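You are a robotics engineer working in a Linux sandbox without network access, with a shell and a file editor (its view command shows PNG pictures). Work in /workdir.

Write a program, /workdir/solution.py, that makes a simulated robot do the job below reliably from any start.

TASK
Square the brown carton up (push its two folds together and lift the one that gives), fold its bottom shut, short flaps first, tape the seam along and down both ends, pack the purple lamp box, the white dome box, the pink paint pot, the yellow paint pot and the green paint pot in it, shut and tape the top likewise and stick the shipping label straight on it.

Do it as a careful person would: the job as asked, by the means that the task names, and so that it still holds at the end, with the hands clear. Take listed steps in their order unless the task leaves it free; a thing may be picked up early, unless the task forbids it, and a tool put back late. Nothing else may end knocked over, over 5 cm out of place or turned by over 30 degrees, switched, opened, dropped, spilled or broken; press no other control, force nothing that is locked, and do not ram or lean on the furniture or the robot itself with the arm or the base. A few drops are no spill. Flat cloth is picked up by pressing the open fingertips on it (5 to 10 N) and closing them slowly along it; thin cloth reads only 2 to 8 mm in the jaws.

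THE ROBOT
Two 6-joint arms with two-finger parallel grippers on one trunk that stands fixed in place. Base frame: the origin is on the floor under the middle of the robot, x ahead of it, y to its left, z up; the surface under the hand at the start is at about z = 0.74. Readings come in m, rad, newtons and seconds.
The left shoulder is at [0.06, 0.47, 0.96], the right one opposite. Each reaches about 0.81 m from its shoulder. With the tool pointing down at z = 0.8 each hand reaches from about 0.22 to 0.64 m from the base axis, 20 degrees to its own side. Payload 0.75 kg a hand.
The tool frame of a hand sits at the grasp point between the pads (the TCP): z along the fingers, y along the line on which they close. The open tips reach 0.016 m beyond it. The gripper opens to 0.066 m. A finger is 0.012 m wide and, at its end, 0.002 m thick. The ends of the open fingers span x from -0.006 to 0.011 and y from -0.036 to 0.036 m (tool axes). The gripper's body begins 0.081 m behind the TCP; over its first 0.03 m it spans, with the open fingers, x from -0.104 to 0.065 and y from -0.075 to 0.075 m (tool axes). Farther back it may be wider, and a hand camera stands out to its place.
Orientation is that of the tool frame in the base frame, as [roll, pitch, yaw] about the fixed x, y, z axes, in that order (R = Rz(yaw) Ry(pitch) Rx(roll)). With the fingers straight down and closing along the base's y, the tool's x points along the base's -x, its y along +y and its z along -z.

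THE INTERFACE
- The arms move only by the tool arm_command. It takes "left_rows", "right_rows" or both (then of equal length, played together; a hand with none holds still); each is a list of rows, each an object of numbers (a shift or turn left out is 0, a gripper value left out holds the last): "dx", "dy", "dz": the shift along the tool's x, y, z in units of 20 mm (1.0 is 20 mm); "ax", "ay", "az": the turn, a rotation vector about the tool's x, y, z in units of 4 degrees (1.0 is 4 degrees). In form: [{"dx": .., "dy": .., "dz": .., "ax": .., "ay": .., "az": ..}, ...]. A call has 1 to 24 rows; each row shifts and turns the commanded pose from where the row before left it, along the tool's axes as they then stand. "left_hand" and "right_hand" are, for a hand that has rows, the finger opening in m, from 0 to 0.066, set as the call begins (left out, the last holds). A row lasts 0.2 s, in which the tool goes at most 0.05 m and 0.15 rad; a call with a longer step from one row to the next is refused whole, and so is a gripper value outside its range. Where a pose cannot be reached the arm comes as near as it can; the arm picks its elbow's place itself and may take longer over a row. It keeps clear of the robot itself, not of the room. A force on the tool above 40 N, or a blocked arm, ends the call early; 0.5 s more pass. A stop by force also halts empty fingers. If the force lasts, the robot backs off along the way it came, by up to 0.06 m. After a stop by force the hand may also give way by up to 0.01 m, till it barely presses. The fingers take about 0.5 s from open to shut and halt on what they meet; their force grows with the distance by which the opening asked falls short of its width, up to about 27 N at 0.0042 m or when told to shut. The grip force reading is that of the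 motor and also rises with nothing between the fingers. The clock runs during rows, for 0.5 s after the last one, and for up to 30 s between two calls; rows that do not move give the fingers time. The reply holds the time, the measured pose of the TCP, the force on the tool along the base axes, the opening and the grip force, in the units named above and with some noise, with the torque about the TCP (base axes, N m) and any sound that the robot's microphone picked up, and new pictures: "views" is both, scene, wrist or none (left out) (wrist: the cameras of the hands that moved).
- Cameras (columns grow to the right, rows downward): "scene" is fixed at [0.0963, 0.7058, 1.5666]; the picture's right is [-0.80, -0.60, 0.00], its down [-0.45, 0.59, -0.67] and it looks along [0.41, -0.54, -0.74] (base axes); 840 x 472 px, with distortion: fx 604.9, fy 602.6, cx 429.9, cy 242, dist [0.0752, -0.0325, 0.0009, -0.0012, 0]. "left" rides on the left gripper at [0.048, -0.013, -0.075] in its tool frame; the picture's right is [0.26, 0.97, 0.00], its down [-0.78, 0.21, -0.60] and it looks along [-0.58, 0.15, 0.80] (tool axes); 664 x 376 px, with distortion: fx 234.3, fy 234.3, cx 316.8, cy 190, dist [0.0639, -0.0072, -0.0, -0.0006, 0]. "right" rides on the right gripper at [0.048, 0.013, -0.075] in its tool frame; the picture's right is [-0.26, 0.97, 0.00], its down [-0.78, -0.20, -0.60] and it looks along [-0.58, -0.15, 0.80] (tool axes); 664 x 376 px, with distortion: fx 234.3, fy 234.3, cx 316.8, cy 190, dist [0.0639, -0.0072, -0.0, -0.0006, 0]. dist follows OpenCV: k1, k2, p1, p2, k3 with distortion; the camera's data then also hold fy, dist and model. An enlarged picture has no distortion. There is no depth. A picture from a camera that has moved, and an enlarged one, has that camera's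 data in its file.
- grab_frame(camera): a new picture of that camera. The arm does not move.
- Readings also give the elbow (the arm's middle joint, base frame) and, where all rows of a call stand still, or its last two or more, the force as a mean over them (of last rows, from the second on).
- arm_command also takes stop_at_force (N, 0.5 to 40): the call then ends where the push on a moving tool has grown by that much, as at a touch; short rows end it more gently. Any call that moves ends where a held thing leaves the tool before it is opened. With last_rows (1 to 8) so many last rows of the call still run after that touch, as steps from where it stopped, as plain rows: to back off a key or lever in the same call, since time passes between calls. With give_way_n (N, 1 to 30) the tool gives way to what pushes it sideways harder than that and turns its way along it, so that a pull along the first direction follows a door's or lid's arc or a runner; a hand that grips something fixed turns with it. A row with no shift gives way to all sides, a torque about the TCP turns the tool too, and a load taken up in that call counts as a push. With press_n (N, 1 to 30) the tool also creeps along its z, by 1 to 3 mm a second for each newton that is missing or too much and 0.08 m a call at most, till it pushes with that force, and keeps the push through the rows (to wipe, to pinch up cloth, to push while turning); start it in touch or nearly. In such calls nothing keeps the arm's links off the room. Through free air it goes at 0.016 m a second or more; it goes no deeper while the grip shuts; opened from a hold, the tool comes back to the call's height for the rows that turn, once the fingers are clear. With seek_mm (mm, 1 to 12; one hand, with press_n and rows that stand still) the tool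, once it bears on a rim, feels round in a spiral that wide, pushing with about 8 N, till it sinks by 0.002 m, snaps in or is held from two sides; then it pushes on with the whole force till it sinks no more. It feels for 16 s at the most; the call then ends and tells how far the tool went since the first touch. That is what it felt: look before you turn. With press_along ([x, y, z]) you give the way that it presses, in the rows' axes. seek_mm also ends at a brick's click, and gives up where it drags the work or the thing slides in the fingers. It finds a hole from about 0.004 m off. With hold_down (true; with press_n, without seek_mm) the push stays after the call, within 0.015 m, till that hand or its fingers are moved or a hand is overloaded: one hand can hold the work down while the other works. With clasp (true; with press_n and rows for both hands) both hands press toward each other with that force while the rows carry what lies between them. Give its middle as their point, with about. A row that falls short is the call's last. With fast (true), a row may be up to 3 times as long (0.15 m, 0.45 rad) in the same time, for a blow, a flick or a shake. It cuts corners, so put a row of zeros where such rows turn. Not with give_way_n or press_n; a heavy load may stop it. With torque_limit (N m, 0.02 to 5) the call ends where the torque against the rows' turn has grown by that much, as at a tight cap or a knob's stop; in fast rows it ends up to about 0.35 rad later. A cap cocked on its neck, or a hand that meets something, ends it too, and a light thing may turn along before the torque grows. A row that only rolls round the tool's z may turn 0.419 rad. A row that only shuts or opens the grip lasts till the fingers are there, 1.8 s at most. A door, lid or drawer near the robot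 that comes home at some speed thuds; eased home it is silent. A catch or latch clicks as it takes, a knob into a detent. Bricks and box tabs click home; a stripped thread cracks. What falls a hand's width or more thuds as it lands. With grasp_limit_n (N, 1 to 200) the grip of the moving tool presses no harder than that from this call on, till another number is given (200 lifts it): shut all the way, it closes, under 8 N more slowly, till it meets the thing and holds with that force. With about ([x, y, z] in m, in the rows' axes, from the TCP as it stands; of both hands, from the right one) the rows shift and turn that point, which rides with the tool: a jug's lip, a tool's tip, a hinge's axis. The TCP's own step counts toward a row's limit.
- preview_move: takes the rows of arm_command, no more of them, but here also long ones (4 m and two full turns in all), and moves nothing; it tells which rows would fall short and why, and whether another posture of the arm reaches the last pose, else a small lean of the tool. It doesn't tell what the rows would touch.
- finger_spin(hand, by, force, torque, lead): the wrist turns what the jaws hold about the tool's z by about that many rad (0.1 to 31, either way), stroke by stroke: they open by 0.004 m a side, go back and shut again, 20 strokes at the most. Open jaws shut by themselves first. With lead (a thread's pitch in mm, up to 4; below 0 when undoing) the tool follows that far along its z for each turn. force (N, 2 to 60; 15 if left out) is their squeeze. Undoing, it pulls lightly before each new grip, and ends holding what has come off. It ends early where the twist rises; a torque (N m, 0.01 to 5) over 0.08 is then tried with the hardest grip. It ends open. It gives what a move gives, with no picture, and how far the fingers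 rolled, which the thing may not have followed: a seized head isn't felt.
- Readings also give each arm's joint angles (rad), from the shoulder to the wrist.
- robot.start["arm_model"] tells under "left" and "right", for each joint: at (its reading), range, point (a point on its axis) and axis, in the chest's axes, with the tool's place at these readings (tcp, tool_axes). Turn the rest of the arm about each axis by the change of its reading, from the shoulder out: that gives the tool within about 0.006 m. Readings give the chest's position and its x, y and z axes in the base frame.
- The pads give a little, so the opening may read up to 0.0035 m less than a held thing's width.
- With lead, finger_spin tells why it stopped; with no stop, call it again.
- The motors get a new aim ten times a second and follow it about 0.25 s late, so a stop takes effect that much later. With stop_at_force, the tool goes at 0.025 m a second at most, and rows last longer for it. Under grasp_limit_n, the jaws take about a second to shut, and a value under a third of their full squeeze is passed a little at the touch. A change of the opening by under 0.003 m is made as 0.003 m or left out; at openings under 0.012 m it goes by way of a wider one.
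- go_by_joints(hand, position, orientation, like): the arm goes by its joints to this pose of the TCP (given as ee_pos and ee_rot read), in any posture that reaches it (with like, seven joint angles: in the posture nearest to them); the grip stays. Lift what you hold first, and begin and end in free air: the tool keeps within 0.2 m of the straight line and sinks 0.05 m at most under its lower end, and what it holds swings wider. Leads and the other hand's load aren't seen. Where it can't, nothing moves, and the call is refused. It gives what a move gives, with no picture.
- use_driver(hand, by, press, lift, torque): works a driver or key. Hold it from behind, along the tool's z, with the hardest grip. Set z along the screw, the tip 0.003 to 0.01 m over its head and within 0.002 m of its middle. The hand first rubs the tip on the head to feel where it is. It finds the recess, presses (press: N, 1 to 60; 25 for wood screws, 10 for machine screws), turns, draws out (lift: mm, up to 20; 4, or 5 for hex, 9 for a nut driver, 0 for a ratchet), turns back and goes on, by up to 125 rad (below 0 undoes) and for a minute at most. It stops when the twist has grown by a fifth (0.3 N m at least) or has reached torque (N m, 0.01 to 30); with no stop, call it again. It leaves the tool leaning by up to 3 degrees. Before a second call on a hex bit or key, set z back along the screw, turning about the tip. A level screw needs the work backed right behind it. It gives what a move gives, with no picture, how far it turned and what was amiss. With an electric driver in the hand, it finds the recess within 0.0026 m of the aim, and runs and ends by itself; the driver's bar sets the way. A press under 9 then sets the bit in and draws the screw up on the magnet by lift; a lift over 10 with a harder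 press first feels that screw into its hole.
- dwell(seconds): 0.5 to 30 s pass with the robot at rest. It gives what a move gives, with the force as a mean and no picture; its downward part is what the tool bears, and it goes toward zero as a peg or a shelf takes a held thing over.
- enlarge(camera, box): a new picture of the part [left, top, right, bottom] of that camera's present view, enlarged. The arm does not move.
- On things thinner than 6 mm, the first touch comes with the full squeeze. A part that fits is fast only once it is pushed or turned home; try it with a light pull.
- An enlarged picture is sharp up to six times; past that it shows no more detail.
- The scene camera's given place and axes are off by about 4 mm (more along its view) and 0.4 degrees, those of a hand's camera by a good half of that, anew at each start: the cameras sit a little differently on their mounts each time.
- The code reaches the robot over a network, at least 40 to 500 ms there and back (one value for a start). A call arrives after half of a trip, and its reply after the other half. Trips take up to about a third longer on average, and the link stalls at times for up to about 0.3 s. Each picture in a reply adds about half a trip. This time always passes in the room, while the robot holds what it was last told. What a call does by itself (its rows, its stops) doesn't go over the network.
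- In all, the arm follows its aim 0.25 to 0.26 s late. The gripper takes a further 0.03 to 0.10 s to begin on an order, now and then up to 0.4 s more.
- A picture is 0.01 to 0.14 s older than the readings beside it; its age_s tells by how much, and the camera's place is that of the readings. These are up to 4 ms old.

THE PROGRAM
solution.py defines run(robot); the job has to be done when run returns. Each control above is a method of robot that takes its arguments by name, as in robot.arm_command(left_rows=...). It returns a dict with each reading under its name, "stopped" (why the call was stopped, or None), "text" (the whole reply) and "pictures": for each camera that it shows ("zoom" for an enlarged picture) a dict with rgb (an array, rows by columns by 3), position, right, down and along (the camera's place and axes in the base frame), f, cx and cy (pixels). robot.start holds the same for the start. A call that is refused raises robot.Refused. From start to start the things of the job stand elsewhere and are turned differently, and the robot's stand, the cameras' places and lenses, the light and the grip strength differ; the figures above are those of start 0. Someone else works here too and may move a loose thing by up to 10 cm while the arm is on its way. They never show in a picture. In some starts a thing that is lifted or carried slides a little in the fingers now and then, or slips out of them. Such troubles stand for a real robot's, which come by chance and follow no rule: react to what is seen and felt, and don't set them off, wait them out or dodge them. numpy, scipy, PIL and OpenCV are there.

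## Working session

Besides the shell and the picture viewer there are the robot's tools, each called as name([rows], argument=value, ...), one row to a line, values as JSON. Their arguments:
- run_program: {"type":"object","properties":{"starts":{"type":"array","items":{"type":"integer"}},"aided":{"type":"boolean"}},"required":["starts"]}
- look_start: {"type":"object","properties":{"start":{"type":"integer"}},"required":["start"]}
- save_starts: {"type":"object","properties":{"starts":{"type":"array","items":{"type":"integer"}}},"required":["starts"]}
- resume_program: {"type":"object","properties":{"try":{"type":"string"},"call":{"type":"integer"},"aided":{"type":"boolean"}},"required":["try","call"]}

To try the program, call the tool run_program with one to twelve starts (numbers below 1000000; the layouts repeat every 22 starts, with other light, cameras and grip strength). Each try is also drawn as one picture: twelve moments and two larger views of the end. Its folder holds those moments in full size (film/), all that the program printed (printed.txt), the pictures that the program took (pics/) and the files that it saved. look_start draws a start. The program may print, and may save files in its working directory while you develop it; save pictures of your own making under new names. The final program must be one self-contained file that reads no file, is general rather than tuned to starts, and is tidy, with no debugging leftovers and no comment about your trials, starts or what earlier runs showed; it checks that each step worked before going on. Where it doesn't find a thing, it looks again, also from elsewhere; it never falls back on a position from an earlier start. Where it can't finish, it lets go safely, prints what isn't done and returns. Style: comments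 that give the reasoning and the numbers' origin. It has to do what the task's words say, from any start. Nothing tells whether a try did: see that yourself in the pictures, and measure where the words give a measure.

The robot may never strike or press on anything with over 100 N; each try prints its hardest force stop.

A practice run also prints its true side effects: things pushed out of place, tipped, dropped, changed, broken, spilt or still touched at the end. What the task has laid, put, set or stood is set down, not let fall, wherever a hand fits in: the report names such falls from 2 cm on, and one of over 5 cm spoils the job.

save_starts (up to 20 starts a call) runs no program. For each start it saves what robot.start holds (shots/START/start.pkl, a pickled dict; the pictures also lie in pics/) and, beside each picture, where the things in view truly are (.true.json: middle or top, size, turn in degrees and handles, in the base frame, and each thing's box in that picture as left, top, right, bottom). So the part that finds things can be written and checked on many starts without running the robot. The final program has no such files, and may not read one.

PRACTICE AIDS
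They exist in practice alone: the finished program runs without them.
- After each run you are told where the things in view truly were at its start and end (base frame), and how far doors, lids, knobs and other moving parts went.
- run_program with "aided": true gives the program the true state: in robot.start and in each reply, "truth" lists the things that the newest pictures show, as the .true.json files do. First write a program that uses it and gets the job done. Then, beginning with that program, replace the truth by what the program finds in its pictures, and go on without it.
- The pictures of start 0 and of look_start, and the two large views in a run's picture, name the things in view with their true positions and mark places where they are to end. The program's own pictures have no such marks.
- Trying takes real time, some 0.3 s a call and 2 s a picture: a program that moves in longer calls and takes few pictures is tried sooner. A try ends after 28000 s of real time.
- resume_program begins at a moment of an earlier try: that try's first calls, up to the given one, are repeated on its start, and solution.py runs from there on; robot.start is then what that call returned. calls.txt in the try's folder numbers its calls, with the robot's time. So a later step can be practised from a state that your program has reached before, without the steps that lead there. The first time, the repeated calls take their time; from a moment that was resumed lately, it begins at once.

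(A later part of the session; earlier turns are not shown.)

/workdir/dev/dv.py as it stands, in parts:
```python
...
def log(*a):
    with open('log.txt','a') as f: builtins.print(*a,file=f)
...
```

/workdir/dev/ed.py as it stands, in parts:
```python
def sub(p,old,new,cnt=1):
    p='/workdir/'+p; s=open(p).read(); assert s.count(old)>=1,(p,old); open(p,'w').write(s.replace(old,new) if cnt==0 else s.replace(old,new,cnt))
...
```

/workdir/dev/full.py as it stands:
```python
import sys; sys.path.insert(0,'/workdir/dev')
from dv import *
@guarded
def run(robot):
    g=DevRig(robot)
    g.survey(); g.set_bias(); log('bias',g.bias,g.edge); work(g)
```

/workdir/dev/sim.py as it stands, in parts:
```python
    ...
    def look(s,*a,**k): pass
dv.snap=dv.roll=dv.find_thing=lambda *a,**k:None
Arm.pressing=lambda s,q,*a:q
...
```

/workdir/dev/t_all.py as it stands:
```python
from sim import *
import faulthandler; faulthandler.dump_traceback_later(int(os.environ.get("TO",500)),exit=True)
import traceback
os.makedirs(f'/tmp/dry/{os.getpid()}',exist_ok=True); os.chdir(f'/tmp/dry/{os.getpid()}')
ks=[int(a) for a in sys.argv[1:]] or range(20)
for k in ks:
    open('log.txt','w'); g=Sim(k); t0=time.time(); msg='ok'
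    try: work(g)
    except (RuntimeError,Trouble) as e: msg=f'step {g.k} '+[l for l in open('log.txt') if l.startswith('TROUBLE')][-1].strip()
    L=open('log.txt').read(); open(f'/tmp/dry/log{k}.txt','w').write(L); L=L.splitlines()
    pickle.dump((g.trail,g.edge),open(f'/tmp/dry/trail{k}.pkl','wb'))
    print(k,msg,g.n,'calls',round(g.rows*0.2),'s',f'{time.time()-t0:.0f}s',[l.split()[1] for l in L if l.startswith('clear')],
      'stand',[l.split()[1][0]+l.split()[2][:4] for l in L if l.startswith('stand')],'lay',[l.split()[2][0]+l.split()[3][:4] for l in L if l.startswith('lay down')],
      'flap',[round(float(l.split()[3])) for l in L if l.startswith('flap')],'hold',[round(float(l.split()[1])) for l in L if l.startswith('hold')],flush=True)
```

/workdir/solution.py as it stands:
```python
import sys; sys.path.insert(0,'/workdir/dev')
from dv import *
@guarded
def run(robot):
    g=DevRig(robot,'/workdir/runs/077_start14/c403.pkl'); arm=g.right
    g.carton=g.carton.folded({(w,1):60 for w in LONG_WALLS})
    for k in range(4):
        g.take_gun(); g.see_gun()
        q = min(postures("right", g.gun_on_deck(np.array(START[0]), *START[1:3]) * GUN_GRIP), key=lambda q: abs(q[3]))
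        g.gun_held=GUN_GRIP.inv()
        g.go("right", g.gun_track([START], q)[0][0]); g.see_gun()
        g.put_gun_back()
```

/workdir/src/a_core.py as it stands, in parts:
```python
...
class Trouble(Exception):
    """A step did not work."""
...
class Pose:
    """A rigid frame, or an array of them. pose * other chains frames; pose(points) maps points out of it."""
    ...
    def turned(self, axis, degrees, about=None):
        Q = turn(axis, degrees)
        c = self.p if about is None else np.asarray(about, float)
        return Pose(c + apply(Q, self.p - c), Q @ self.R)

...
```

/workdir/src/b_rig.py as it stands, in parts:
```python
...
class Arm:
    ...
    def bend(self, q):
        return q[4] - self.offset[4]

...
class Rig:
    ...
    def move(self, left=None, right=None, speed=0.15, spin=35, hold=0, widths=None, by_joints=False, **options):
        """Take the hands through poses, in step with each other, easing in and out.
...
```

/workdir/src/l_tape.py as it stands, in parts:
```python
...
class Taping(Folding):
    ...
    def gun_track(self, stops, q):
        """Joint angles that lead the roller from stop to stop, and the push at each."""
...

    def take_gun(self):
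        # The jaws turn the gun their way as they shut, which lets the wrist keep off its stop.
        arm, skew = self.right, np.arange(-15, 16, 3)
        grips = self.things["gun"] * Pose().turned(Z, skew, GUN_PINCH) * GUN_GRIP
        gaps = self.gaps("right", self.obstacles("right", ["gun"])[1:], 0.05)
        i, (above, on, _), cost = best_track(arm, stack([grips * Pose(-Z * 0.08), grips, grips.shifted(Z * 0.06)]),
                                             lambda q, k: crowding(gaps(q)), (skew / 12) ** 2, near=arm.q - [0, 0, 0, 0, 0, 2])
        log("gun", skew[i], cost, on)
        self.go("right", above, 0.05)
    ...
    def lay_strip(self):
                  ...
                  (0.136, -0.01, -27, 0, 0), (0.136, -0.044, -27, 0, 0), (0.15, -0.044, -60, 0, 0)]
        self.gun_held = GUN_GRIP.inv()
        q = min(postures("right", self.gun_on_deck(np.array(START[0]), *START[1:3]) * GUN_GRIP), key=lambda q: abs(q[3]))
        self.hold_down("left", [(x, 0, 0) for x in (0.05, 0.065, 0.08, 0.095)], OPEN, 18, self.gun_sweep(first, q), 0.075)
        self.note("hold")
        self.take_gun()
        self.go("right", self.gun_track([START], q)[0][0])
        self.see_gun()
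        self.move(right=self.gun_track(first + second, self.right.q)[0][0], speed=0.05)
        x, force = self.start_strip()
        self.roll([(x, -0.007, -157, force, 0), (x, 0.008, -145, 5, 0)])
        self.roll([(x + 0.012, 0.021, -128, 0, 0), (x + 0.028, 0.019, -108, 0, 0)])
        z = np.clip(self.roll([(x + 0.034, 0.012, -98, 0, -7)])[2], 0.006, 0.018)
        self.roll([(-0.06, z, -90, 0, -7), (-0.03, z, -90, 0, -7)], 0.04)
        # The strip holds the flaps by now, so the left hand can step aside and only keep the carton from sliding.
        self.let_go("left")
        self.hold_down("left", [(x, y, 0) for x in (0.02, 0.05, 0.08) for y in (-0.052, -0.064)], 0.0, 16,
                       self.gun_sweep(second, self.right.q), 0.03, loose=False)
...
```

```bash
cd /workdir && cat dev/ed.py && python - <<'E'
import sys; sys.path.insert(0,'dev')
from ed import *
sub('src/l_tape.py','''    def take_gun(self):''','''    def allow_for_droop(self, stops):
        """The hand makes up for a droop by leaning, short of straightening its wrist; 3 degrees may be left over."""
        seen = self.gun_held
        for spared in (0, 1.5, 3):
            self.gun_held = seen * Pose().turned(Y, -spared, GUN_PINCH)
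            track = self.gun_track(stops, self.right.q)[0]
            log("droop", spared, np.abs(self.right.bend(track.T)).min(), np.abs(np.diff(track, axis=0)).max())
            if np.abs(self.right.bend(track.T)).min() > 0.06 and np.abs(np.diff(track, axis=0)).max() < 0.9:
                return track
        raise Trouble("the gun hangs too low in the jaws")

    def take_gun(self):''')
sub('src/l_tape.py','''        self.move(right=self.gun_track(first + second, self.right.q)[0][0], speed=0.05)
''','''        self.move(right=self.allow_for_droop(first + second)[0], speed=0.05)
''')
sub('dev/sim.py','''dv.snap=''','''dv.likeness=lambda *a:None
dv.contrast=lambda v,i,o,poses,w:1-np.linalg.norm(poses.p-poses.p.mean(0),axis=1)
dv.snap=''')
E
cd dev && timeout 550 python t_all.py 11 && grep droop /tmp/dry/log11.txt
```

```text
def sub(p,old,new,cnt=1):
    p='/workdir/'+p; s=open(p).read(); assert s.count(old)>=1,(p,old); open(p,'w').write(s.replace(old,new) if cnt==0 else s.replace(old,new,cnt))
def cut(p,a,b,new):
    p='/workdir/'+p; s=open(p).read(); i=s.index(a); j=s.index(b,i) if b else len(s); open(p,'w').write(s[:i]+new+s[j:])
11 ok 332 calls 629 s 94s ['pink'] stand ['l2.61', 'l0.38'] lay ['l2.33'] flap [8, 7, 1, 1, 1, 2, 1, 2, 1, 2] hold [0, 1, 0, 1, 0, 1, 0, 0, 0]
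droop 0 0.2662674424607557 0.24856882684372136
droop 0 0.48938340193676805 0.1297514073416991
```

```bash
cd /workdir && cat src/f_see.py
```

```text
# ---------------------------------------------------------- finding things
# A thing is known by the colour and the outline of its top. Sizes (mm) are measured on pictures.

SIZES = {"lamp": (105, 36, 32), "dome": (52, 52, 40), "pink": (46, 46, 40), "yellow": (46, 46, 40),
         "green": (46, 46, 40), "label": (76, 114, 0)}
HEIGHTS = {"gun": 0.029, "label": 0.075, **{name: SIZES[name][2] / 2000 for name in ("lamp", "dome", "pink", "yellow", "green")}}
SYMMETRY = {"lamp": 180, "dome": 90, "pink": 10, "yellow": 10, "green": 10, "label": 180, "gun": 360}
# Hue (degrees), how far it may be off, and the least saturation. The other things are white.
COLOURS = {"pink": (-23, 14, 0.3), "yellow": (48, 9, 0.42), "green": (136, 25, 0.24), "lamp": (270, 22, 0.16), "gun": (2, 9, 0.25)}


def rectangle(x, y, top, drop):
    """An outline as rows of point, outward direction and the depth of the side below it."""
    rows = []
    for out in (X, Y, -X, -Y):
        along = np.cross(Z, out)
        half = vec(np.ptp(x), np.ptp(y), 0) / 2000
        length = abs(along @ half) - 0.004
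        for t in np.linspace(-length, length, int(length / 0.004) + 3):
            rows.append(np.r_[vec(np.mean(x), np.mean(y), top) / 1000 + out * half + along * t, out, drop / 1000])
    return np.array(rows)


def circle(x, y, top, radius, angles=np.arange(0, 360, 15)):
    out = turn(Z, angles) @ X
    return np.c_[(vec(x, y, top) + out * radius) / 1000, out, np.zeros(len(out))]


OUTLINES = {name: rectangle((-a / 2, a / 2), (-b / 2, b / 2), c / 2, c) for name, (a, b, c) in SIZES.items()}
OUTLINES.update({pot: circle(0, 0, 20, 16.5) for pot in ("pink", "yellow", "green")})
OUTLINES["gun"] = np.r_[rectangle((-153, -23.5), (-28.5, -6), 16, 42), circle(35, 9.3, 26, 35.5)]
ANCHORS = {"gun": vec(-0.088, -0.017, 0)}        # the gun's coloured patch is its handle


def likeness(view, name):
    """A picture that steps up by about 1 from the surroundings to a thing's colour."""
    rgb = cv2.GaussianBlur(view.rgb.astype(np.float32) / 255, (0, 0), 0.7)
    if name not in COLOURS:
        return np.log(np.maximum(rgb.min(2), 0.2)) / 0.4
    hue, spread, least = COLOURS[name]
    h, s, v = cv2.split(cv2.cvtColor(rgb, cv2.COLOR_RGB2HSV))
    near = (spread - np.abs((h - hue + 180) % 360 - 180)) / 4
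    return 1.5 * np.clip(np.min([near + 0.5, (s - least) / 0.16 + 0.5, (v - 0.18) / 0.1], axis=0), 0, 1)


def patches(view, name, image, height):
    """The middles of the patches in a picture that could be this thing, with its middle at that height."""
    top, found = height + OUTLINES[name][0, 2], []
    area = 0.003 if name == "gun" else np.prod(np.ptp(OUTLINES[name][:, :2], axis=0))
    for level in [0.7] if name in COLOURS else np.log([0.8, 0.62, 0.48]) / 0.4:
        mask = cv2.morphologyEx((image > level).astype(np.uint8), cv2.MORPH_OPEN, np.ones((2, 2)))
        for contour in cv2.findContours(mask, cv2.RETR_EXTERNAL, cv2.CHAIN_APPROX_SIMPLE)[0]:
            hull = cv2.convexHull(contour)[:, 0]
            if len(hull) > 3 and (view.rays(hull)[:, 2] < -0.1).all():
                (x, y), sides, _ = cv2.minAreaRect(view.at_height(hull, top)[:, :2].astype(np.float32))
                if (0.3 < np.prod(sides) / area < 4 and 0.19 < x < 0.8 and abs(y) < 0.8
                        and all(np.hypot(x - p[0], y - p[1]) > 0.01 for p in found)):
                    found.append(vec(x, y, height))
    return found


def contrast(view, image, outline, poses, width):
    """For each pose, how much of the outline has the colour just within it and not just without."""
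    points, out = poses[:, None](outline[:, :3]), apply(poses.R[:, None], outline[:, 3:6])
    # A side that faces the camera may have the colour too, so there the thing ends at the side's foot.
    faced = ((view.pose.p - points) * out).sum(-1) > 0
    inner, outer = (view.sample(image, view.project(p.reshape(-1, 3))).reshape(faced.shape) for p in (
        points - out * width, points + out * width - Z * (faced * outline[:, 6])[..., None]))
    return np.tanh(np.nan_to_num(inner - outer)).mean(1)


def fit_thing(view, image, name, middle):
    """The pose near this middle at which the thing's outline fits best, and how well (0 to 1)."""
    outline, anchor = OUTLINES[name], ANCHORS.get(name, np.zeros(3))
    pixel = np.linalg.norm(middle - view.pose.p) / view.focal[0]
    yaw, yaws = 0.0, np.arange(0, SYMMETRY[name], 6.0) if SYMMETRY[name] > 10 else np.zeros(1)
    for step in (0.005, 0.002, 0.001, 0.0005):
        dx, dy, turns = grid(np.arange(-3, 4) * step, np.arange(-3, 4) * step, yaw + yaws)
        poses = Pose(middle + np.c_[dx, dy, 0 * dx], turn(Z, turns))
        best = contrast(view, image, outline, poses * Pose(-anchor), max(step, pixel)).argmax()
        middle, yaw, yaws = poses.p[best], turns[best], np.arange(-3, 4) * step * 300 * (len(yaws) > 1)
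    if name == "label":
        yaw = yaw % 180 - 180         # its free end, along its -y, is the one toward the robot
    pose = Pose(middle, turn(Z, yaw)) * Pose(-anchor)
    return contrast(view, image, outline, pose[None], max(0.002, 1.5 * pixel))[0], pose


def find_thing(name, views, last=None):
    """The thing's pose from the view that shows it best, or None. It is likelier to be near its last pose."""
    best, height = (0.5, None), last.p[2] if last else TABLE + HEIGHTS[name]
    for view in views:
        image = likeness(view, name)
        for middle in patches(view, name, image, height) + ([last(ANCHORS.get(name, np.zeros(3)))] if last else []):
            fit, pose = fit_thing(view, image, name, middle)
            best = max(best, (fit - (last.gap(pose)[0] if last else 0), pose), key=lambda found: found[0])
    if last and best[1]:
        alike = best[1] * Pose(R=turn(Z, np.arange(0, 360, SYMMETRY[name])))
        return alike[np.argmax(alike.R[:, :, 0] @ last.R[:, 0])]
    return best[1]


def find_notice(views):
    """The foot of the instruction sheet that stands at the back of the table: 420 mm of white edge."""
    edge = np.array([(0, y, 0, -1, 0, 0, 0) for y in np.linspace(-0.205, 0.205, 30)])
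    x, y, yaw = grid(np.arange(0.55, 0.95, 0.005), np.arange(-0.2, 0.21, 0.02), np.arange(-20, 21, 2))
    poses = Pose(np.c_[x, y, 0 * x + TABLE], turn(Z, yaw))
    fits = np.max([contrast(view, likeness(view, "notice"), edge, poses, 0.005) for view in views], axis=0)
    return poses[fits.argmax()] if fits.max() > 0.5 else None


# ------------------------------------------------------- finding the carton

class Silhouette:
    """A view's card-coloured pixels, redrawn as a small picture without distortion round a point."""
    SIZE, FIELD = 256, 0.3            # pixels, and metres to either side of that point

    def __init__(self, view, middle, backdrop, arms, things):
        """backdrop is a view of the same camera with the carton painted out; arms and things are boxes."""
        self.eye = Pose(view.pose.p, axes_zy(middle - view.pose.p, -Z))
        self.focal = self.SIZE / 2 * np.linalg.norm(middle - view.pose.p) / self.FIELD
        self.card, lit = self.redraw(view)
        front = [slab for slab in arms + things if np.linalg.norm(slab.pose.p - self.eye.p) < np.linalg.norm(middle - self.eye.p) + 0.15]
        hidden, alike = (cv2.dilate(mask, np.ones((5, 5))) for mask in (
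            self.draw(front), np.maximum(self.draw(things), np.minimum(2 * self.redraw(backdrop)[0], 1))))
        # Brown proves nothing in front of wood or tape; its lack proves nothing in deep shade or behind something.
        self.known = self.card * (1 - alike) + (1 - self.card) * cv2.erode(lit, np.ones((3, 3))) * (1 - hidden)

    def redraw(self, view):
        """How brown and how well lit each pixel is, from 0 to 1."""
        row, column = grid(*[(np.arange(self.SIZE) - self.SIZE / 2) / self.focal] * 2)
        uv = view.project(self.eye(np.c_[column, row, 0 * row + 1])).reshape(self.SIZE, self.SIZE, 2).astype(np.float32)
        layers = np.dstack([(brownness(view.rgb) - 0.25) / 0.4, (view.rgb.max(2) - 45.0) / 20]).clip(0, 1).astype(np.float32)
        return cv2.split(cv2.remap(cv2.GaussianBlur(layers, (0, 0), 0.4 * view.focal[0] / self.focal), uv, None, cv2.INTER_LINEAR))

    def draw(self, slabs, fine=3):
        picture = np.zeros((self.SIZE * fine,) * 2, np.uint8)
        for corners in self.eye.inv()(np.array([slab.corners() for slab in slabs]).reshape(-1, 8, 3)):
            if corners[:, 2].min() > 0.02:
                uv = (corners[:, :2] / corners[:, 2:] * self.focal + self.SIZE / 2 + 0.5) * fine - 0.5
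                cv2.fillConvexPoly(picture, cv2.convexHull(np.rint(uv * 16).astype(np.int32)), 255, cv2.LINE_8, 4)
        return cv2.resize(picture, (self.SIZE,) * 2, interpolation=cv2.INTER_AREA).astype(np.float32) / 255

    def misfit(self, slabs, blur):
        difference = cv2.GaussianBlur(((self.draw(slabs) - self.card) * self.known).astype(np.float32), (0, 0), blur)
        return difference[::int(blur), ::int(blur)].ravel() * int(blur)

    def disagreement(self, carton):
        """The area where the carton is drawn on no card, or card is left over beside it, as a share of its own."""
        drawn = self.draw(carton.slabs())
        near = cv2.dilate(drawn, np.ones((21, 21))) * self.known
        return (np.abs(drawn - self.card) * near).sum() / ((drawn * self.known).sum() + 1)


def fit_carton(carton, silhouette):
    """Slide, turn and shear the carton, and swing its long upper flaps, till it covers just the card in the picture."""
    def varied(x):
        pose = carton.pose.turned(Z, x[2], carton.middle.p).shifted((x[0] / 1000, x[1] / 1000, 0))
        return Carton(pose, carton.opened + x[3] * shears, carton.flaps).folded(
            {flap: carton.flaps[flap] + angle for flap, angle in zip(free, x[4:])})

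    def misfit(x, blur):
        return silhouette.misfit(varied(x).slabs(), blur)

    free = [(wall, carton.end_up) for wall in LONG_WALLS if carton.stands and carton.flaps[wall, carton.end_up] != 90]
    shears = carton.opened > FLAT and not carton.shut
    x, steps = np.zeros(4 + len(free)), np.r_[2, 2, 0.8, 1, [2] * len(free)]
    stiffness = np.r_[0.001, 0.001, 0.003, 0.1, [0.02] * len(free)]       # a weak pull toward what is expected
    for blur in (12, 12, 8, 8, 5, 0, 3, 3, 1.5, 1.5):
        if not blur:
            # A flap that is far from where it should be gives no slope to follow, so each is tried all round.
            for k, flap in enumerate(free, 4):
                tries = np.r_[x[k], np.arange(-70, 100, 15) - carton.flaps[flap]]
                x[k] = min(tries, key=lambda a: np.sum(misfit(np.r_[x[:k], a, x[k + 1:]], 3) ** 2) + stiffness[k] * a * a)
            continue
        now = misfit(x, blur)
        slopes = np.array([misfit(x + step, blur) - misfit(x - step, blur) for step in np.diag(steps)]) / (2 * steps[:, None])
        held = stiffness + (np.arange(len(x)) > 2) * 100 * (blur > 5)
        x -= np.linalg.solve(slopes @ slopes.T + np.diag(held), slopes @ now + stiffness * x)
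    return varied(x)


def seek_carton(carton, silhouette):
    """Guesses for a carton that is not as it was left: tipped a quarter turn, swung, sheared and slid."""
    guesses, score = [], (2 * silhouette.card - 1) * silhouette.known
    for tip, yaw, opened in zip(*grid([0, -90, 90], np.arange(-60, 61, 20), [90] if carton.shut else [FLAT, 20, 45, 70, 90, 110])):
        guess = Carton(Pose(R=turn(Z, yaw) @ carton.pose.R @ turn(X, tip)), opened, carton.flaps)
        if not carton.shut and max(guess.pose.R[2, 1], -guess.pose.R[2, 2]) < 0.7:
            continue                  # an open tube looks the same either way up
        lowest = min(slab.corners()[:, 2].min() for slab in guess.slabs())
        guess.pose = guess.pose.shifted((carton.middle.p - guess.middle.p) * [1, 1, 0] + Z * (TABLE - lowest))
        match = cv2.matchTemplate(np.pad(score, 56), silhouette.draw(guess.slabs()), cv2.TM_CCORR)
        row, column = np.array(np.unravel_index(match.argmax(), match.shape)) - 56
        ray = silhouette.eye.R @ vec(column, row, silhouette.focal)
        spot = silhouette.eye.p + ray * (carton.middle.p - silhouette.eye.p)[2] / ray[2]
        guess.pose = guess.pose.shifted(spot - carton.middle.p)
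        guesses.append((match.max(), guess))
    return [guess for _, guess in sorted(guesses, key=lambda found: -found[0])[:6]]
```

```bash
cd /workdir && mkdir -p bak/1315 && cp src/*.py dev/dv.py bak/1315/ && cp dev/full.py solution.py && df -h /workdir | tail -1
```

```text
/dev/vda        252G  3.4G   78G   5% /
```

run_program(starts=[1,3,4,5,6,11], aided=true)

```text
start 1: the program ran to its end; ended at 640 s after 236 calls; force stops 0; side effects: none; picture: runs/081_start1/film.png
truly, at the start (base frame, m): brown carton middle [0.446, 0.067, 0.742], turned -75.0 degrees; purple lamp box middle [0.281, -0.249, 0.756], turned 82.0 degrees; brown carton inside top [0.403, 0.056, 0.828], turned -75.0 degrees; white dome box middle [0.345, -0.593, 0.76], turned -7.0 degrees; pink paint pot middle [0.437, 0.356, 0.76], turned -90.0 degrees; yellow paint pot middle [0.314, 0.264, 0.76], turned 47.0 degrees; green paint pot middle [0.404, 0.449, 0.76], turned 35.0 degrees; shipping label middle [0.615, 0.227, 0.815], turned -89.0 degrees; brown carton back bottom flap middle [0.4, -0.121, 0.752], turned to 0.0 degrees (shut 90.0, open 0.0); brown carton back wall middle [0.491, -0.097, 0.752], turned to 178.0 degrees (shut 90.0, open 0.0); brown carton front bottom flap middle [0.355, 0.043, 0.742], turned to 0.0 degrees (shut 90.0, open 0.0); brown carton left bottom flap middle [0.35, 0.077, 0.749], turned to 0.0 degrees (shut 90.0, open 0.0); brown carton left wall middle [0.437, 0.101, 0.749], turned to 2.0 degrees (shut 90.0, open 0.0); brown carton back top flap middle [0.581, -0.072, 0.752], turned to 0.0 degrees (shut 90.0, open 0.0); brown carton left top flap middle [0.523, 0.125, 0.749], turned to 0.0 degrees (shut 90.0, open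 0.0); brown carton front top flap middle [0.536, 0.092, 0.742], turned to 0.0 degrees (shut 90.0, open 0.0)
truly, at the end (base frame, m): brown carton middle [0.415, -0.021, 0.742], turned -29.0 degrees; purple lamp box middle [0.29, -0.303, 0.756], turned 89.0 degrees; brown carton inside top [0.393, -0.06, 0.828], turned -29.0 degrees; white dome box middle [0.345, -0.593, 0.76], turned -7.0 degrees; pink paint pot middle [0.437, 0.356, 0.76], turned -90.0 degrees; yellow paint pot middle [0.311, 0.304, 0.76], turned 56.0 degrees; green paint pot middle [0.404, 0.449, 0.76], turned 35.0 degrees; shipping label middle [0.615, 0.227, 0.815], turned -89.0 degrees; red tape gun middle [0.437, -0.427, 0.769], turned -4.0 degrees; brown carton left top flap middle [0.36, 0.113, 0.829], turned to 6.6 degrees (shut 90.0, open 0.0); brown carton back bottom flap middle [0.396, -0.068, 0.872], turned to 90.1 degrees (shut 90.0, open 0.0); brown carton right bottom flap middle [0.464, -0.101, 0.83], turned to 91.2 degrees (shut 90.0, open 0.0); brown carton back wall middle [0.421, -0.024, 0.915], turned to 92.1 degrees (shut 90.0, open 0.0); brown carton back top flap middle [0.467, 0.058, 0.916], turned to -1.2 degrees (shut 90.0, open 0.0); brown carton right wall middle [0.524, -0.082, 0.829], turned to 87.9 degrees (shut 90.0, open 0.0)
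truly, parts that move: brown carton back bottom flap turns from 90 (shut) to 0 (open) degrees: 0 at the start, -2.5 to 90.4 on the way, 90.1 at the end; brown carton back wall turns from 90 (shut) to 0 (open) degrees: 178 at the start, 45 to 178 on the way, 92.1 at the end; brown carton front bottom flap turns from 90 (shut) to 0 (open) degrees: 0 at the start, 0 to 90.4 on the way, 90.2 at the end; brown carton left bottom flap turns from 90 (shut) to 0 (open) degrees: 0 at the start, 0 to 153 on the way, 91.5 at the end; brown carton left wall turns from 90 (shut) to 0 (open) degrees: 2 at the start, 2 to 135 on the way, 87.9 at the end; brown carton back top flap turns from 90 (shut) to 0 (open) degrees: 0 at the start, -1.5 to 1 on the way, -1.2 at the end; brown carton left top flap turns from 90 (shut) to 0 (open) degrees: 0 at the start, 0 to 24.2 on the way, 6.6 at the end; brown carton front top flap turns from 90 (shut) to 0 (open) degrees: 0 at the start, -0.1 to 1.7 on the way, 1.3 at the end
Trouble: there is no room to square the carton.
Trouble: there is no room to square the carton.
Trouble: there is no room to square the carton.
EXC dv.Trouble: there is no room to square the carton

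start 3: the program ran to its end; ended at 1397 s after 552 calls; force stops 0; side effects: none; picture: runs/081_start3/film.png
truly, at the start (base frame, m): purple lamp box middle [0.393, -0.333, 0.756], turned -62.0 degrees; brown carton inside top [0.439, 0.016, 0.828], turned -98.0 degrees; white dome box middle [0.396, -0.559, 0.76], turned 169.0 degrees; pink paint pot middle [0.464, 0.237, 0.76], turned -103.0 degrees; yellow paint pot middle [0.454, 0.363, 0.76], turned -91.0 degrees; green paint pot middle [0.38, 0.273, 0.76], turned -134.0 degrees; shipping label middle [0.666, 0.187, 0.815], turned -79.0 degrees; brown carton back bottom flap middle [0.365, -0.145, 0.752], turned to 0.0 degrees (shut 90.0, open 0.0); brown carton right bottom flap middle [0.364, -0.18, 0.745], turned to -0.0 degrees (shut 90.0, open 0.0); brown carton back wall middle [0.458, -0.158, 0.752], turned to 178.0 degrees (shut 90.0, open 0.0); brown carton right wall middle [0.453, -0.193, 0.745], turned to 2.0 degrees (shut 90.0, open 0.0); brown carton front bottom flap middle [0.39, 0.023, 0.742], turned to 0.0 degrees (shut 90.0, open 0.0); brown carton left bottom flap middle [0.399, 0.057, 0.749], turned to 0.0 degrees (shut 90.0, open 0.0); brown carton back top flap middle [0.551, -0.172, 0.752], turned to 0.0 degrees (shut 90.0, open 0.0); brown carton right top flap middle [0.542, -0.206, 0.745], turned to -0.0 degrees (shut 90.0, open 0.0); brown carton left wall middle [0.488, 0.044, 0.749], turned to 2.0 degrees (shut 90.0, open 0.0)
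truly, at the end (base frame, m): brown carton middle [0.569, 0.099, 0.792], turned -63.0 degrees; white dome box middle [0.537, 0.1, 0.766], turned 118.0 degrees; pink paint pot middle [0.496, 0.071, 0.765], turned -133.0 degrees; green paint pot middle [0.457, 0.005, 0.766], turned 83.0 degrees; shipping label middle [0.666, 0.187, 0.815], turned -79.0 degrees; red tape gun middle [0.614, -0.392, 0.769], turned 29.0 degrees; brown carton right wall middle [0.549, -0.052, 0.792], turned to 87.7 degrees (shut 90.0, open 0.0); brown carton left top flap middle [0.459, 0.127, 0.835], turned to 95.8 degrees (shut 90.0, open 0.0); brown carton right top flap middle [0.528, -0.015, 0.84], turned to 89.4 degrees (shut 90.0, open 0.0); brown carton right bottom flap middle [0.528, -0.015, 0.745], turned to 89.7 degrees (shut 90.0, open 0.0); brown carton front top flap middle [0.539, 0.083, 0.869], turned to 53.5 degrees (shut 90.0, open 0.0)
truly, parts that move: brown carton back bottom flap turns from 90 (shut) to 0 (open) degrees: 0 at the start, -2.4 to 90.4 on the way, 90 at the end; brown carton right bottom flap turns from 90 (shut) to 0 (open) degrees: -0 at the start, -0 to 153.1 on the way, 89.7 at the end; brown carton back wall turns from 90 (shut) to 0 (open) degrees: 178 at the start, 45 to 178 on the way, 92.3 at the end; brown carton right wall turns from 90 (shut) to 0 (open) degrees: 2 at the start, 2 to 135 on the way, 87.7 at the end; brown carton front bottom flap turns from 90 (shut) to 0 (open) degrees: 0 at the start, -1.5 to 90.4 on the way, 90 at the end; brown carton left bottom flap turns from 90 (shut) to 0 (open) degrees: 0 at the start, 0 to 152.3 on the way, 89.7 at the end; brown carton back top flap turns from 90 (shut) to 0 (open) degrees: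 0 at the start, -67.8 to 1.4 on the way, -11.6 at the end; brown carton right top flap turns from 90 (shut) to 0 (open) degrees: -0 at the start, -0 to 133.5 on the way, 89.4 at the end
/workdir/dev/dv.py:125: RuntimeWarning: Mean of empty slice.
  a,b=np.array(a),np.array(b); R=Rotation.align_vectors(b-b.mean(0),a-a.mean(0))[0].as_matrix()
  ret = ret.dtype.type(ret / rcount)
Trouble: the green was moved.
Trouble: the right hand cannot reach [0.423 0.18  1.033].
Trouble: the right hand cannot reach [0.42  0.181 1.032].
Trouble: the right hand cannot reach [0.419 0.182 1.034].
EXC dv.Trouble: the right hand cannot reach [0.419 0.182 1.034]

start 4: the program ran to its end; ended at 1355 s after 477 calls; force stops 0; side effects: none; picture: runs/081_start4/film.png
truly, at the start (base frame, m): brown carton middle [0.457, -0.002, 0.742], turned -104.0 degrees; purple lamp box middle [0.35, -0.338, 0.756], turned 105.0 degrees; brown carton inside top [0.413, 0.009, 0.828], turned -104.0 degrees; white dome box middle [0.393, -0.492, 0.76], turned 2.0 degrees; pink paint pot middle [0.398, 0.329, 0.76], turned 32.0 degrees; yellow paint pot middle [0.552, 0.425, 0.76], turned 156.0 degrees; green paint pot middle [0.443, 0.518, 0.76], turned -97.0 degrees; shipping label middle [0.521, 0.289, 0.815], turned -88.0 degrees; label feeder middle [0.547, 0.29, 0.777], turned -88.0 degrees; brown carton back bottom flap middle [0.326, -0.145, 0.752], turned to 0.0 degrees (shut 90.0, open 0.0); brown carton front bottom flap middle [0.366, 0.02, 0.742], turned to 0.0 degrees (shut 90.0, open 0.0); brown carton left bottom flap middle [0.378, 0.053, 0.749], turned to 0.0 degrees (shut 90.0, open 0.0); brown carton back wall middle [0.417, -0.167, 0.752], turned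 to 178.0 degrees (shut 90.0, open 0.0); brown carton left wall middle [0.465, 0.032, 0.749], turned to 2.0 degrees (shut 90.0, open 0.0); brown carton back top flap middle [0.508, -0.189, 0.752], turned to 0.0 degrees (shut 90.0, open 0.0); brown carton front top flap middle [0.548, -0.024, 0.742], turned to 0.0 degrees (shut 90.0, open 0.0)
truly, at the end (base frame, m): brown carton middle [0.464, 0.068, 0.792], turned -42.0 degrees; green paint pot middle [0.39, -0.054, 0.766], turned 122.0 degrees; shipping label middle [0.521, 0.289, 0.815], turned -88.0 degrees; brown carton left top flap middle [0.349, 0.057, 0.835], turned to 95.9 degrees (shut 90.0, open 0.0); brown carton front top flap middle [0.441, 0.043, 0.869], turned to 53.5 degrees (shut 90.0, open 0.0); brown carton back top flap middle [0.373, -0.036, 0.869], turned to 53.5 degrees (shut 90.0, open 0.0); brown carton left wall middle [0.316, 0.085, 0.792], turned to 89.1 degrees (shut 90.0, open 0.0); brown carton right top flap middle [0.465, -0.05, 0.835], turned to 95.5 degrees (shut 90.0, open 0.0); brown carton back wall middle [0.349, -0.062, 0.792], turned to 90.9 degrees (shut 90.0, open 0.0); brown carton back bottom flap middle [0.378, -0.03, 0.742], turned to 90.0 degrees (shut 90.0, open 0.0); brown carton right wall middle [0.497, -0.079, 0.792], turned to 89.1 degrees (shut 90.0, open 0.0); brown carton right bottom flap middle [0.465, -0.05, 0.745], turned to 89.7 degrees (shut 90.0, open 0.0); label feeder middle [0.547, 0.29, 0.777], turned -88.0 degrees; red tape gun middle [0.559, -0.373, 0.769], turned -8.0 degrees
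truly, parts that move: brown carton back bottom flap turns from 90 (shut) to 0 (open) degrees: 0 at the start, -2.4 to 90.4 on the way, 90 at the end; brown carton front bottom flap turns from 90 (shut) to 0 (open) degrees: 0 at the start, 0 to 90.4 on the way, 90 at the end; brown carton left bottom flap turns from 90 (shut) to 0 (open) degrees: 0 at the start, 0 to 154.1 on the way, 89.7 at the end; brown carton back wall turns from 90 (shut) to 0 (open) degrees: 178 at the start, 45 to 178 on the way, 90.9 at the end; brown carton left wall turns from 90 (shut) to 0 (open) degrees: 2 at the start, 2 to 135 on the way, 89.1 at the end; brown carton back top flap turns from 90 (shut) to 0 (open) degrees: 0 at the start, -70.7 to 90.5 on the way, 53.5 at the end; brown carton front top flap turns from 90 (shut) to 0 (open) degrees: 0 at the start, -77 to 90.5 on the way, 53.5 at the end; brown carton right bottom flap turns from 90 (shut) to 0 (open) degrees: -0 at the start, -0 to 152.7 on the way, 89.7 at the end
Trouble: there is no room to square the carton.
Trouble: the carton is not as it should be.
Trouble: the carton is not as it should be.
Trouble: the carton is not as it should be.
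EXC dv.Trouble: the carton is not as it should be

start 5: the program ran to its end; ended at 269 s after 92 calls; force stops 0; side effects: none; picture: runs/081_start5/film.png
truly, at the start (base frame, m): brown carton middle [0.436, 0.017, 0.742], turned -106.0 degrees; purple lamp box middle [0.29, -0.362, 0.756], turned -103.0 degrees; brown carton inside top [0.393, 0.029, 0.828], turned -106.0 degrees; white dome box middle [0.388, -0.519, 0.76], turned 52.0 degrees; pink paint pot middle [0.373, 0.33, 0.76], turned -133.0 degrees; yellow paint pot middle [0.458, 0.497, 0.76], turned 144.0 degrees; green paint pot middle [0.288, 0.194, 0.76], turned 130.0 degrees; shipping label middle [0.497, 0.279, 0.815], turned -93.0 degrees; brown carton back bottom flap middle [0.299, -0.121, 0.752], turned to 0.0 degrees (shut 90.0, open 0.0); brown carton back wall middle [0.389, -0.146, 0.752], turned to 178.0 degrees (shut 90.0, open 0.0); label feeder middle [0.523, 0.278, 0.777], turned -93.0 degrees; brown carton back top flap middle [0.479, -0.172, 0.752], turned to 0.0 degrees (shut 90.0, open 0.0); brown carton front bottom flap middle [0.346, 0.043, 0.742], turned to 0.0 degrees (shut 90.0, open 0.0); brown carton left bottom flap middle [0.359, 0.075, 0.749], turned to 0.0 degrees (shut 90.0, open 0.0); brown carton left wall middle [0.445, 0.051, 0.749], turned to 2.0 degrees (shut 90.0, open 0.0); brown carton front top flap middle [0.526, -0.009, 0.742], turned to 0.0 degrees (shut 90.0, open 0.0)
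truly, at the end (base frame, m): brown carton middle [0.377, 0.064, 0.742], turned -85.0 degrees; purple lamp box middle [0.29, -0.362, 0.756], turned -103.0 degrees; brown carton inside top [0.332, 0.06, 0.828], turned -85.0 degrees; white dome box middle [0.388, -0.519, 0.76], turned 52.0 degrees; pink paint pot middle [0.373, 0.33, 0.76], turned -133.0 degrees; yellow paint pot middle [0.458, 0.497, 0.76], turned 144.0 degrees; green paint pot middle [0.273, 0.32, 0.76], turned 152.0 degrees; shipping label middle [0.497, 0.279, 0.815], turned -93.0 degrees; brown carton left wall middle [0.374, 0.099, 0.749], turned to 2.0 degrees (shut 90.0, open 0.0); brown carton back wall middle [0.392, -0.106, 0.752], turned to 178.0 degrees (shut 90.0, open 0.0); brown carton left bottom flap middle [0.284, 0.091, 0.749], turned to 0.0 degrees (shut 90.0, open 0.0); brown carton left top flap middle [0.463, 0.106, 0.749], turned to 0.0 degrees (shut 90.0, open 0.0); brown carton back bottom flap middle [0.298, -0.114, 0.752], turned to 0.0 degrees (shut 90.0, open 0.0); brown carton back top flap middle [0.485, -0.097, 0.752], turned to 0.0 degrees (shut 90.0, open 0.0); brown carton front bottom flap middle [0.283, 0.055, 0.742], turned to 0.0 degrees (shut 90.0, open 0.0); brown carton front top flap middle [0.47, 0.072, 0.742], turned to 0.1 degrees (shut 90.0, open 0.0)
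truly, parts that move: brown carton back bottom flap turns from 90 (shut) to 0 (open) degrees: 0 at the start, 0 to 0 on the way, 0 at the end; brown carton back wall turns from 90 (shut) to 0 (open) degrees: 178 at the start, 178 to 178 on the way, 178 at the end; brown carton back top flap turns from 90 (shut) to 0 (open) degrees: 0 at the start, 0 to 0 on the way, 0 at the end; brown carton front bottom flap turns from 90 (shut) to 0 (open) degrees: 0 at the start, 0 to 0 on the way, 0 at the end; brown carton left bottom flap turns from 90 (shut) to 0 (open) degrees: 0 at the start, 0 to 0 on the way, 0 at the end; brown carton left wall turns from 90 (shut) to 0 (open) degrees: 2 at the start, 2 to 2 on the way, 2 at the end; brown carton front top flap turns from 90 (shut) to 0 (open) degrees: 0 at the start, 0 to 0.1 on the way, 0.1 at the end; brown carton left top flap turns from 90 (shut) to 0 (open) degrees: 0 at the start, 0 to 0 on the way, 0 at the end
Trouble: there is no room to square the carton.
Trouble: there is no room to square the carton.
Trouble: there is no room to square the carton.
EXC dv.Trouble: there is no room to square the carton

start 6: the program ran to its end; ended at 753 s after 280 calls; force stops 0; side effects: none; picture: runs/081_start6/film.png
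truly, at the start (base frame, m): brown carton middle [0.46, -0.01, 0.742], turned -93.0 degrees; purple lamp box middle [0.385, -0.452, 0.756], turned -90.0 degrees; brown carton inside top [0.415, -0.008, 0.828], turned -93.0 degrees; white dome box middle [0.57, -0.622, 0.76], turned 157.0 degrees; pink paint pot middle [0.463, 0.227, 0.76], turned 1.0 degrees; yellow paint pot middle [0.402, 0.325, 0.76], turned -61.0 degrees; green paint pot middle [0.514, 0.344, 0.76], turned -67.0 degrees; shipping label middle [0.626, 0.25, 0.815], turned -74.0 degrees; brown carton back bottom flap middle [0.357, -0.175, 0.752], turned to 0.0 degrees (shut 90.0, open 0.0); brown carton back wall middle [0.451, -0.18, 0.752], turned to 178.0 degrees (shut 90.0, open 0.0); brown carton front bottom flap middle [0.366, -0.005, 0.742], turned to 0.0 degrees (shut 90.0, open 0.0); brown carton left bottom flap middle [0.372, 0.03, 0.749], turned to 0.0 degrees (shut 90.0, open 0.0); brown carton left wall middle [0.461, 0.025, 0.749], turned to 2.0 degrees (shut 90.0, open 0.0); brown carton back top flap middle [0.544, -0.184, 0.752], turned to 0.0 degrees (shut 90.0, open 0.0); brown carton front top flap middle [0.553, -0.015, 0.742], turned to 0.0 degrees (shut 90.0, open 0.0); brown carton left top flap middle [0.551, 0.02, 0.749], turned to 0.0 degrees (shut 90.0, open 0.0)
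truly, at the end (base frame, m): brown carton middle [0.474, 0.068, 0.792], turned -41.0 degrees; purple lamp box middle [0.385, -0.452, 0.756], turned -90.0 degrees; brown carton inside top [0.418, 0.002, 0.748], turned -41.0 degrees; white dome box middle [0.57, -0.622, 0.76], turned 157.0 degrees; pink paint pot middle [0.454, 0.428, 0.76], turned 22.0 degrees; yellow paint pot middle [0.402, 0.325, 0.76], turned -61.0 degrees; green paint pot middle [0.514, 0.344, 0.76], turned -67.0 degrees; shipping label middle [0.626, 0.25, 0.815], turned -74.0 degrees; brown carton back top flap middle [0.347, -0.089, 0.876], turned to -40.3 degrees (shut 90.0, open 0.0); brown carton left top flap middle [0.331, 0.077, 0.882], turned to 5.5 degrees (shut 90.0, open 0.0); red tape gun middle [0.593, -0.449, 0.769], turned 14.0 degrees; brown carton right top flap middle [0.512, -0.079, 0.882], turned to 0.0 degrees (shut 90.0, open 0.0); brown carton left wall middle [0.328, 0.08, 0.792], turned to 87.8 degrees (shut 90.0, open 0.0)
truly, parts that move: brown carton back bottom flap turns from 90 (shut) to 0 (open) degrees: 0 at the start, -2.5 to 90.4 on the way, 90 at the end; brown carton back wall turns from 90 (shut) to 0 (open) degrees: 178 at the start, 45 to 178 on the way, 92.2 at the end; brown carton front bottom flap turns from 90 (shut) to 0 (open) degrees: 0 at the start, 0 to 90.4 on the way, 90.2 at the end; brown carton left bottom flap turns from 90 (shut) to 0 (open) degrees: 0 at the start, 0 to 153.5 on the way, 91.8 at the end; brown carton left wall turns from 90 (shut) to 0 (open) degrees: 2 at the start, 2 to 135 on the way, 87.8 at the end; brown carton back top flap turns from 90 (shut) to 0 (open) degrees: 0 at the start, -69.8 to 2.2 on the way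, -40.3 at the end; brown carton front top flap turns from 90 (shut) to 0 (open) degrees: 0 at the start, -75.9 to 1.4 on the way, -44 at the end; brown carton left top flap turns from 90 (shut) to 0 (open) degrees: 0 at the start, 0 to 20 on the way, 5.5 at the end
Trouble: the lamp was moved.
Trouble: the lamp was moved.
Trouble: the lamp was moved.
EXC dv.Trouble: the lamp was moved

start 11: the program ran to its end; ended at 1447 s after 515 calls; force stops 0; side effects: none; picture: runs/081_start11/film.png
truly, at the start (base frame, m): brown carton middle [0.48, 0.085, 0.742], turned -90.0 degrees; purple lamp box middle [0.445, -0.481, 0.756], turned 147.0 degrees; brown carton inside top [0.435, 0.085, 0.828], turned -90.0 degrees; white dome box middle [0.313, -0.424, 0.76], turned 169.0 degrees; pink paint pot middle [0.404, 0.252, 0.76], turned 4.0 degrees; yellow paint pot middle [0.43, 0.347, 0.76], turned -136.0 degrees; green paint pot middle [0.457, 0.494, 0.76], turned -67.0 degrees; shipping label middle [0.555, 0.34, 0.815], turned -90.0 degrees; brown carton back bottom flap middle [0.386, -0.085, 0.752], turned to 0.0 degrees (shut 90.0, open 0.0); brown carton left bottom flap middle [0.39, 0.12, 0.749], turned to 0.0 degrees (shut 90.0, open 0.0); label feeder middle [0.581, 0.34, 0.777], turned -90.0 degrees; brown carton right bottom flap middle [0.39, -0.12, 0.745], turned to -0.0 degrees (shut 90.0, open 0.0); brown carton left wall middle [0.48, 0.12, 0.749], turned to 2.0 degrees (shut 90.0, open 0.0); brown carton front bottom flap middle [0.386, 0.085, 0.742], turned to 0.0 degrees (shut 90.0, open 0.0); brown carton back wall middle [0.48, -0.085, 0.752], turned to 178.0 degrees (shut 90.0, open 0.0); brown carton right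 wall middle [0.48, -0.12, 0.745], turned to 2.0 degrees (shut 90.0, open 0.0)
truly, at the end (base frame, m): brown carton middle [0.441, 0.076, 0.792], turned -41.0 degrees; shipping label middle [0.395, 0.057, 0.845], turned -130.0 degrees; label feeder middle [0.581, 0.34, 0.777], turned -90.0 degrees; brown carton left top flap middle [0.328, 0.062, 0.835], turned to 95.8 degrees (shut 90.0, open 0.0); brown carton left wall middle [0.294, 0.089, 0.792], turned to 87.8 degrees (shut 90.0, open 0.0); brown carton front top flap middle [0.412, 0.044, 0.843], turned to 90.4 degrees (shut 90.0, open 0.0)
truly, parts that move: brown carton back bottom flap turns from 90 (shut) to 0 (open) degrees: 0 at the start, -2.4 to 90.4 on the way, 90 at the end; brown carton left bottom flap turns from 90 (shut) to 0 (open) degrees: 0 at the start, 0 to 152.5 on the way, 89.7 at the end; brown carton right bottom flap turns from 90 (shut) to 0 (open) degrees: -0 at the start, -0 to 152.5 on the way, 89.7 at the end; brown carton left wall turns from 90 (shut) to 0 (open) degrees: 2 at the start, 2 to 94.3 on the way, 87.8 at the end; brown carton front bottom flap turns from 90 (shut) to 0 (open) degrees: 0 at the start, 0 to 90.4 on the way, 90 at the end; brown carton back wall turns from 90 (shut) to 0 (open) degrees: 178 at the start, 45 to 178 on the way, 92.2 at the end; brown carton right wall turns from 90 (shut) to 0 (open) degrees: 2 at the start, 2 to 135 on the way, 87.8 at the end; brown carton left top flap turns from 90 (shut) to 0 (open) degrees: 0 at the start, 0 to 157.1 on the way, 95.8 at the end
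/workdir/dev/dv.py:125: RuntimeWarning: Mean of empty slice.
  a,b=np.array(a),np.array(b); R=Rotation.align_vectors(b-b.mean(0),a-a.mean(0))[0].as_matrix()
  ret = ret.dtype.type(ret / rcount)
EXC dv.Trouble: the carton is not as it should be
```

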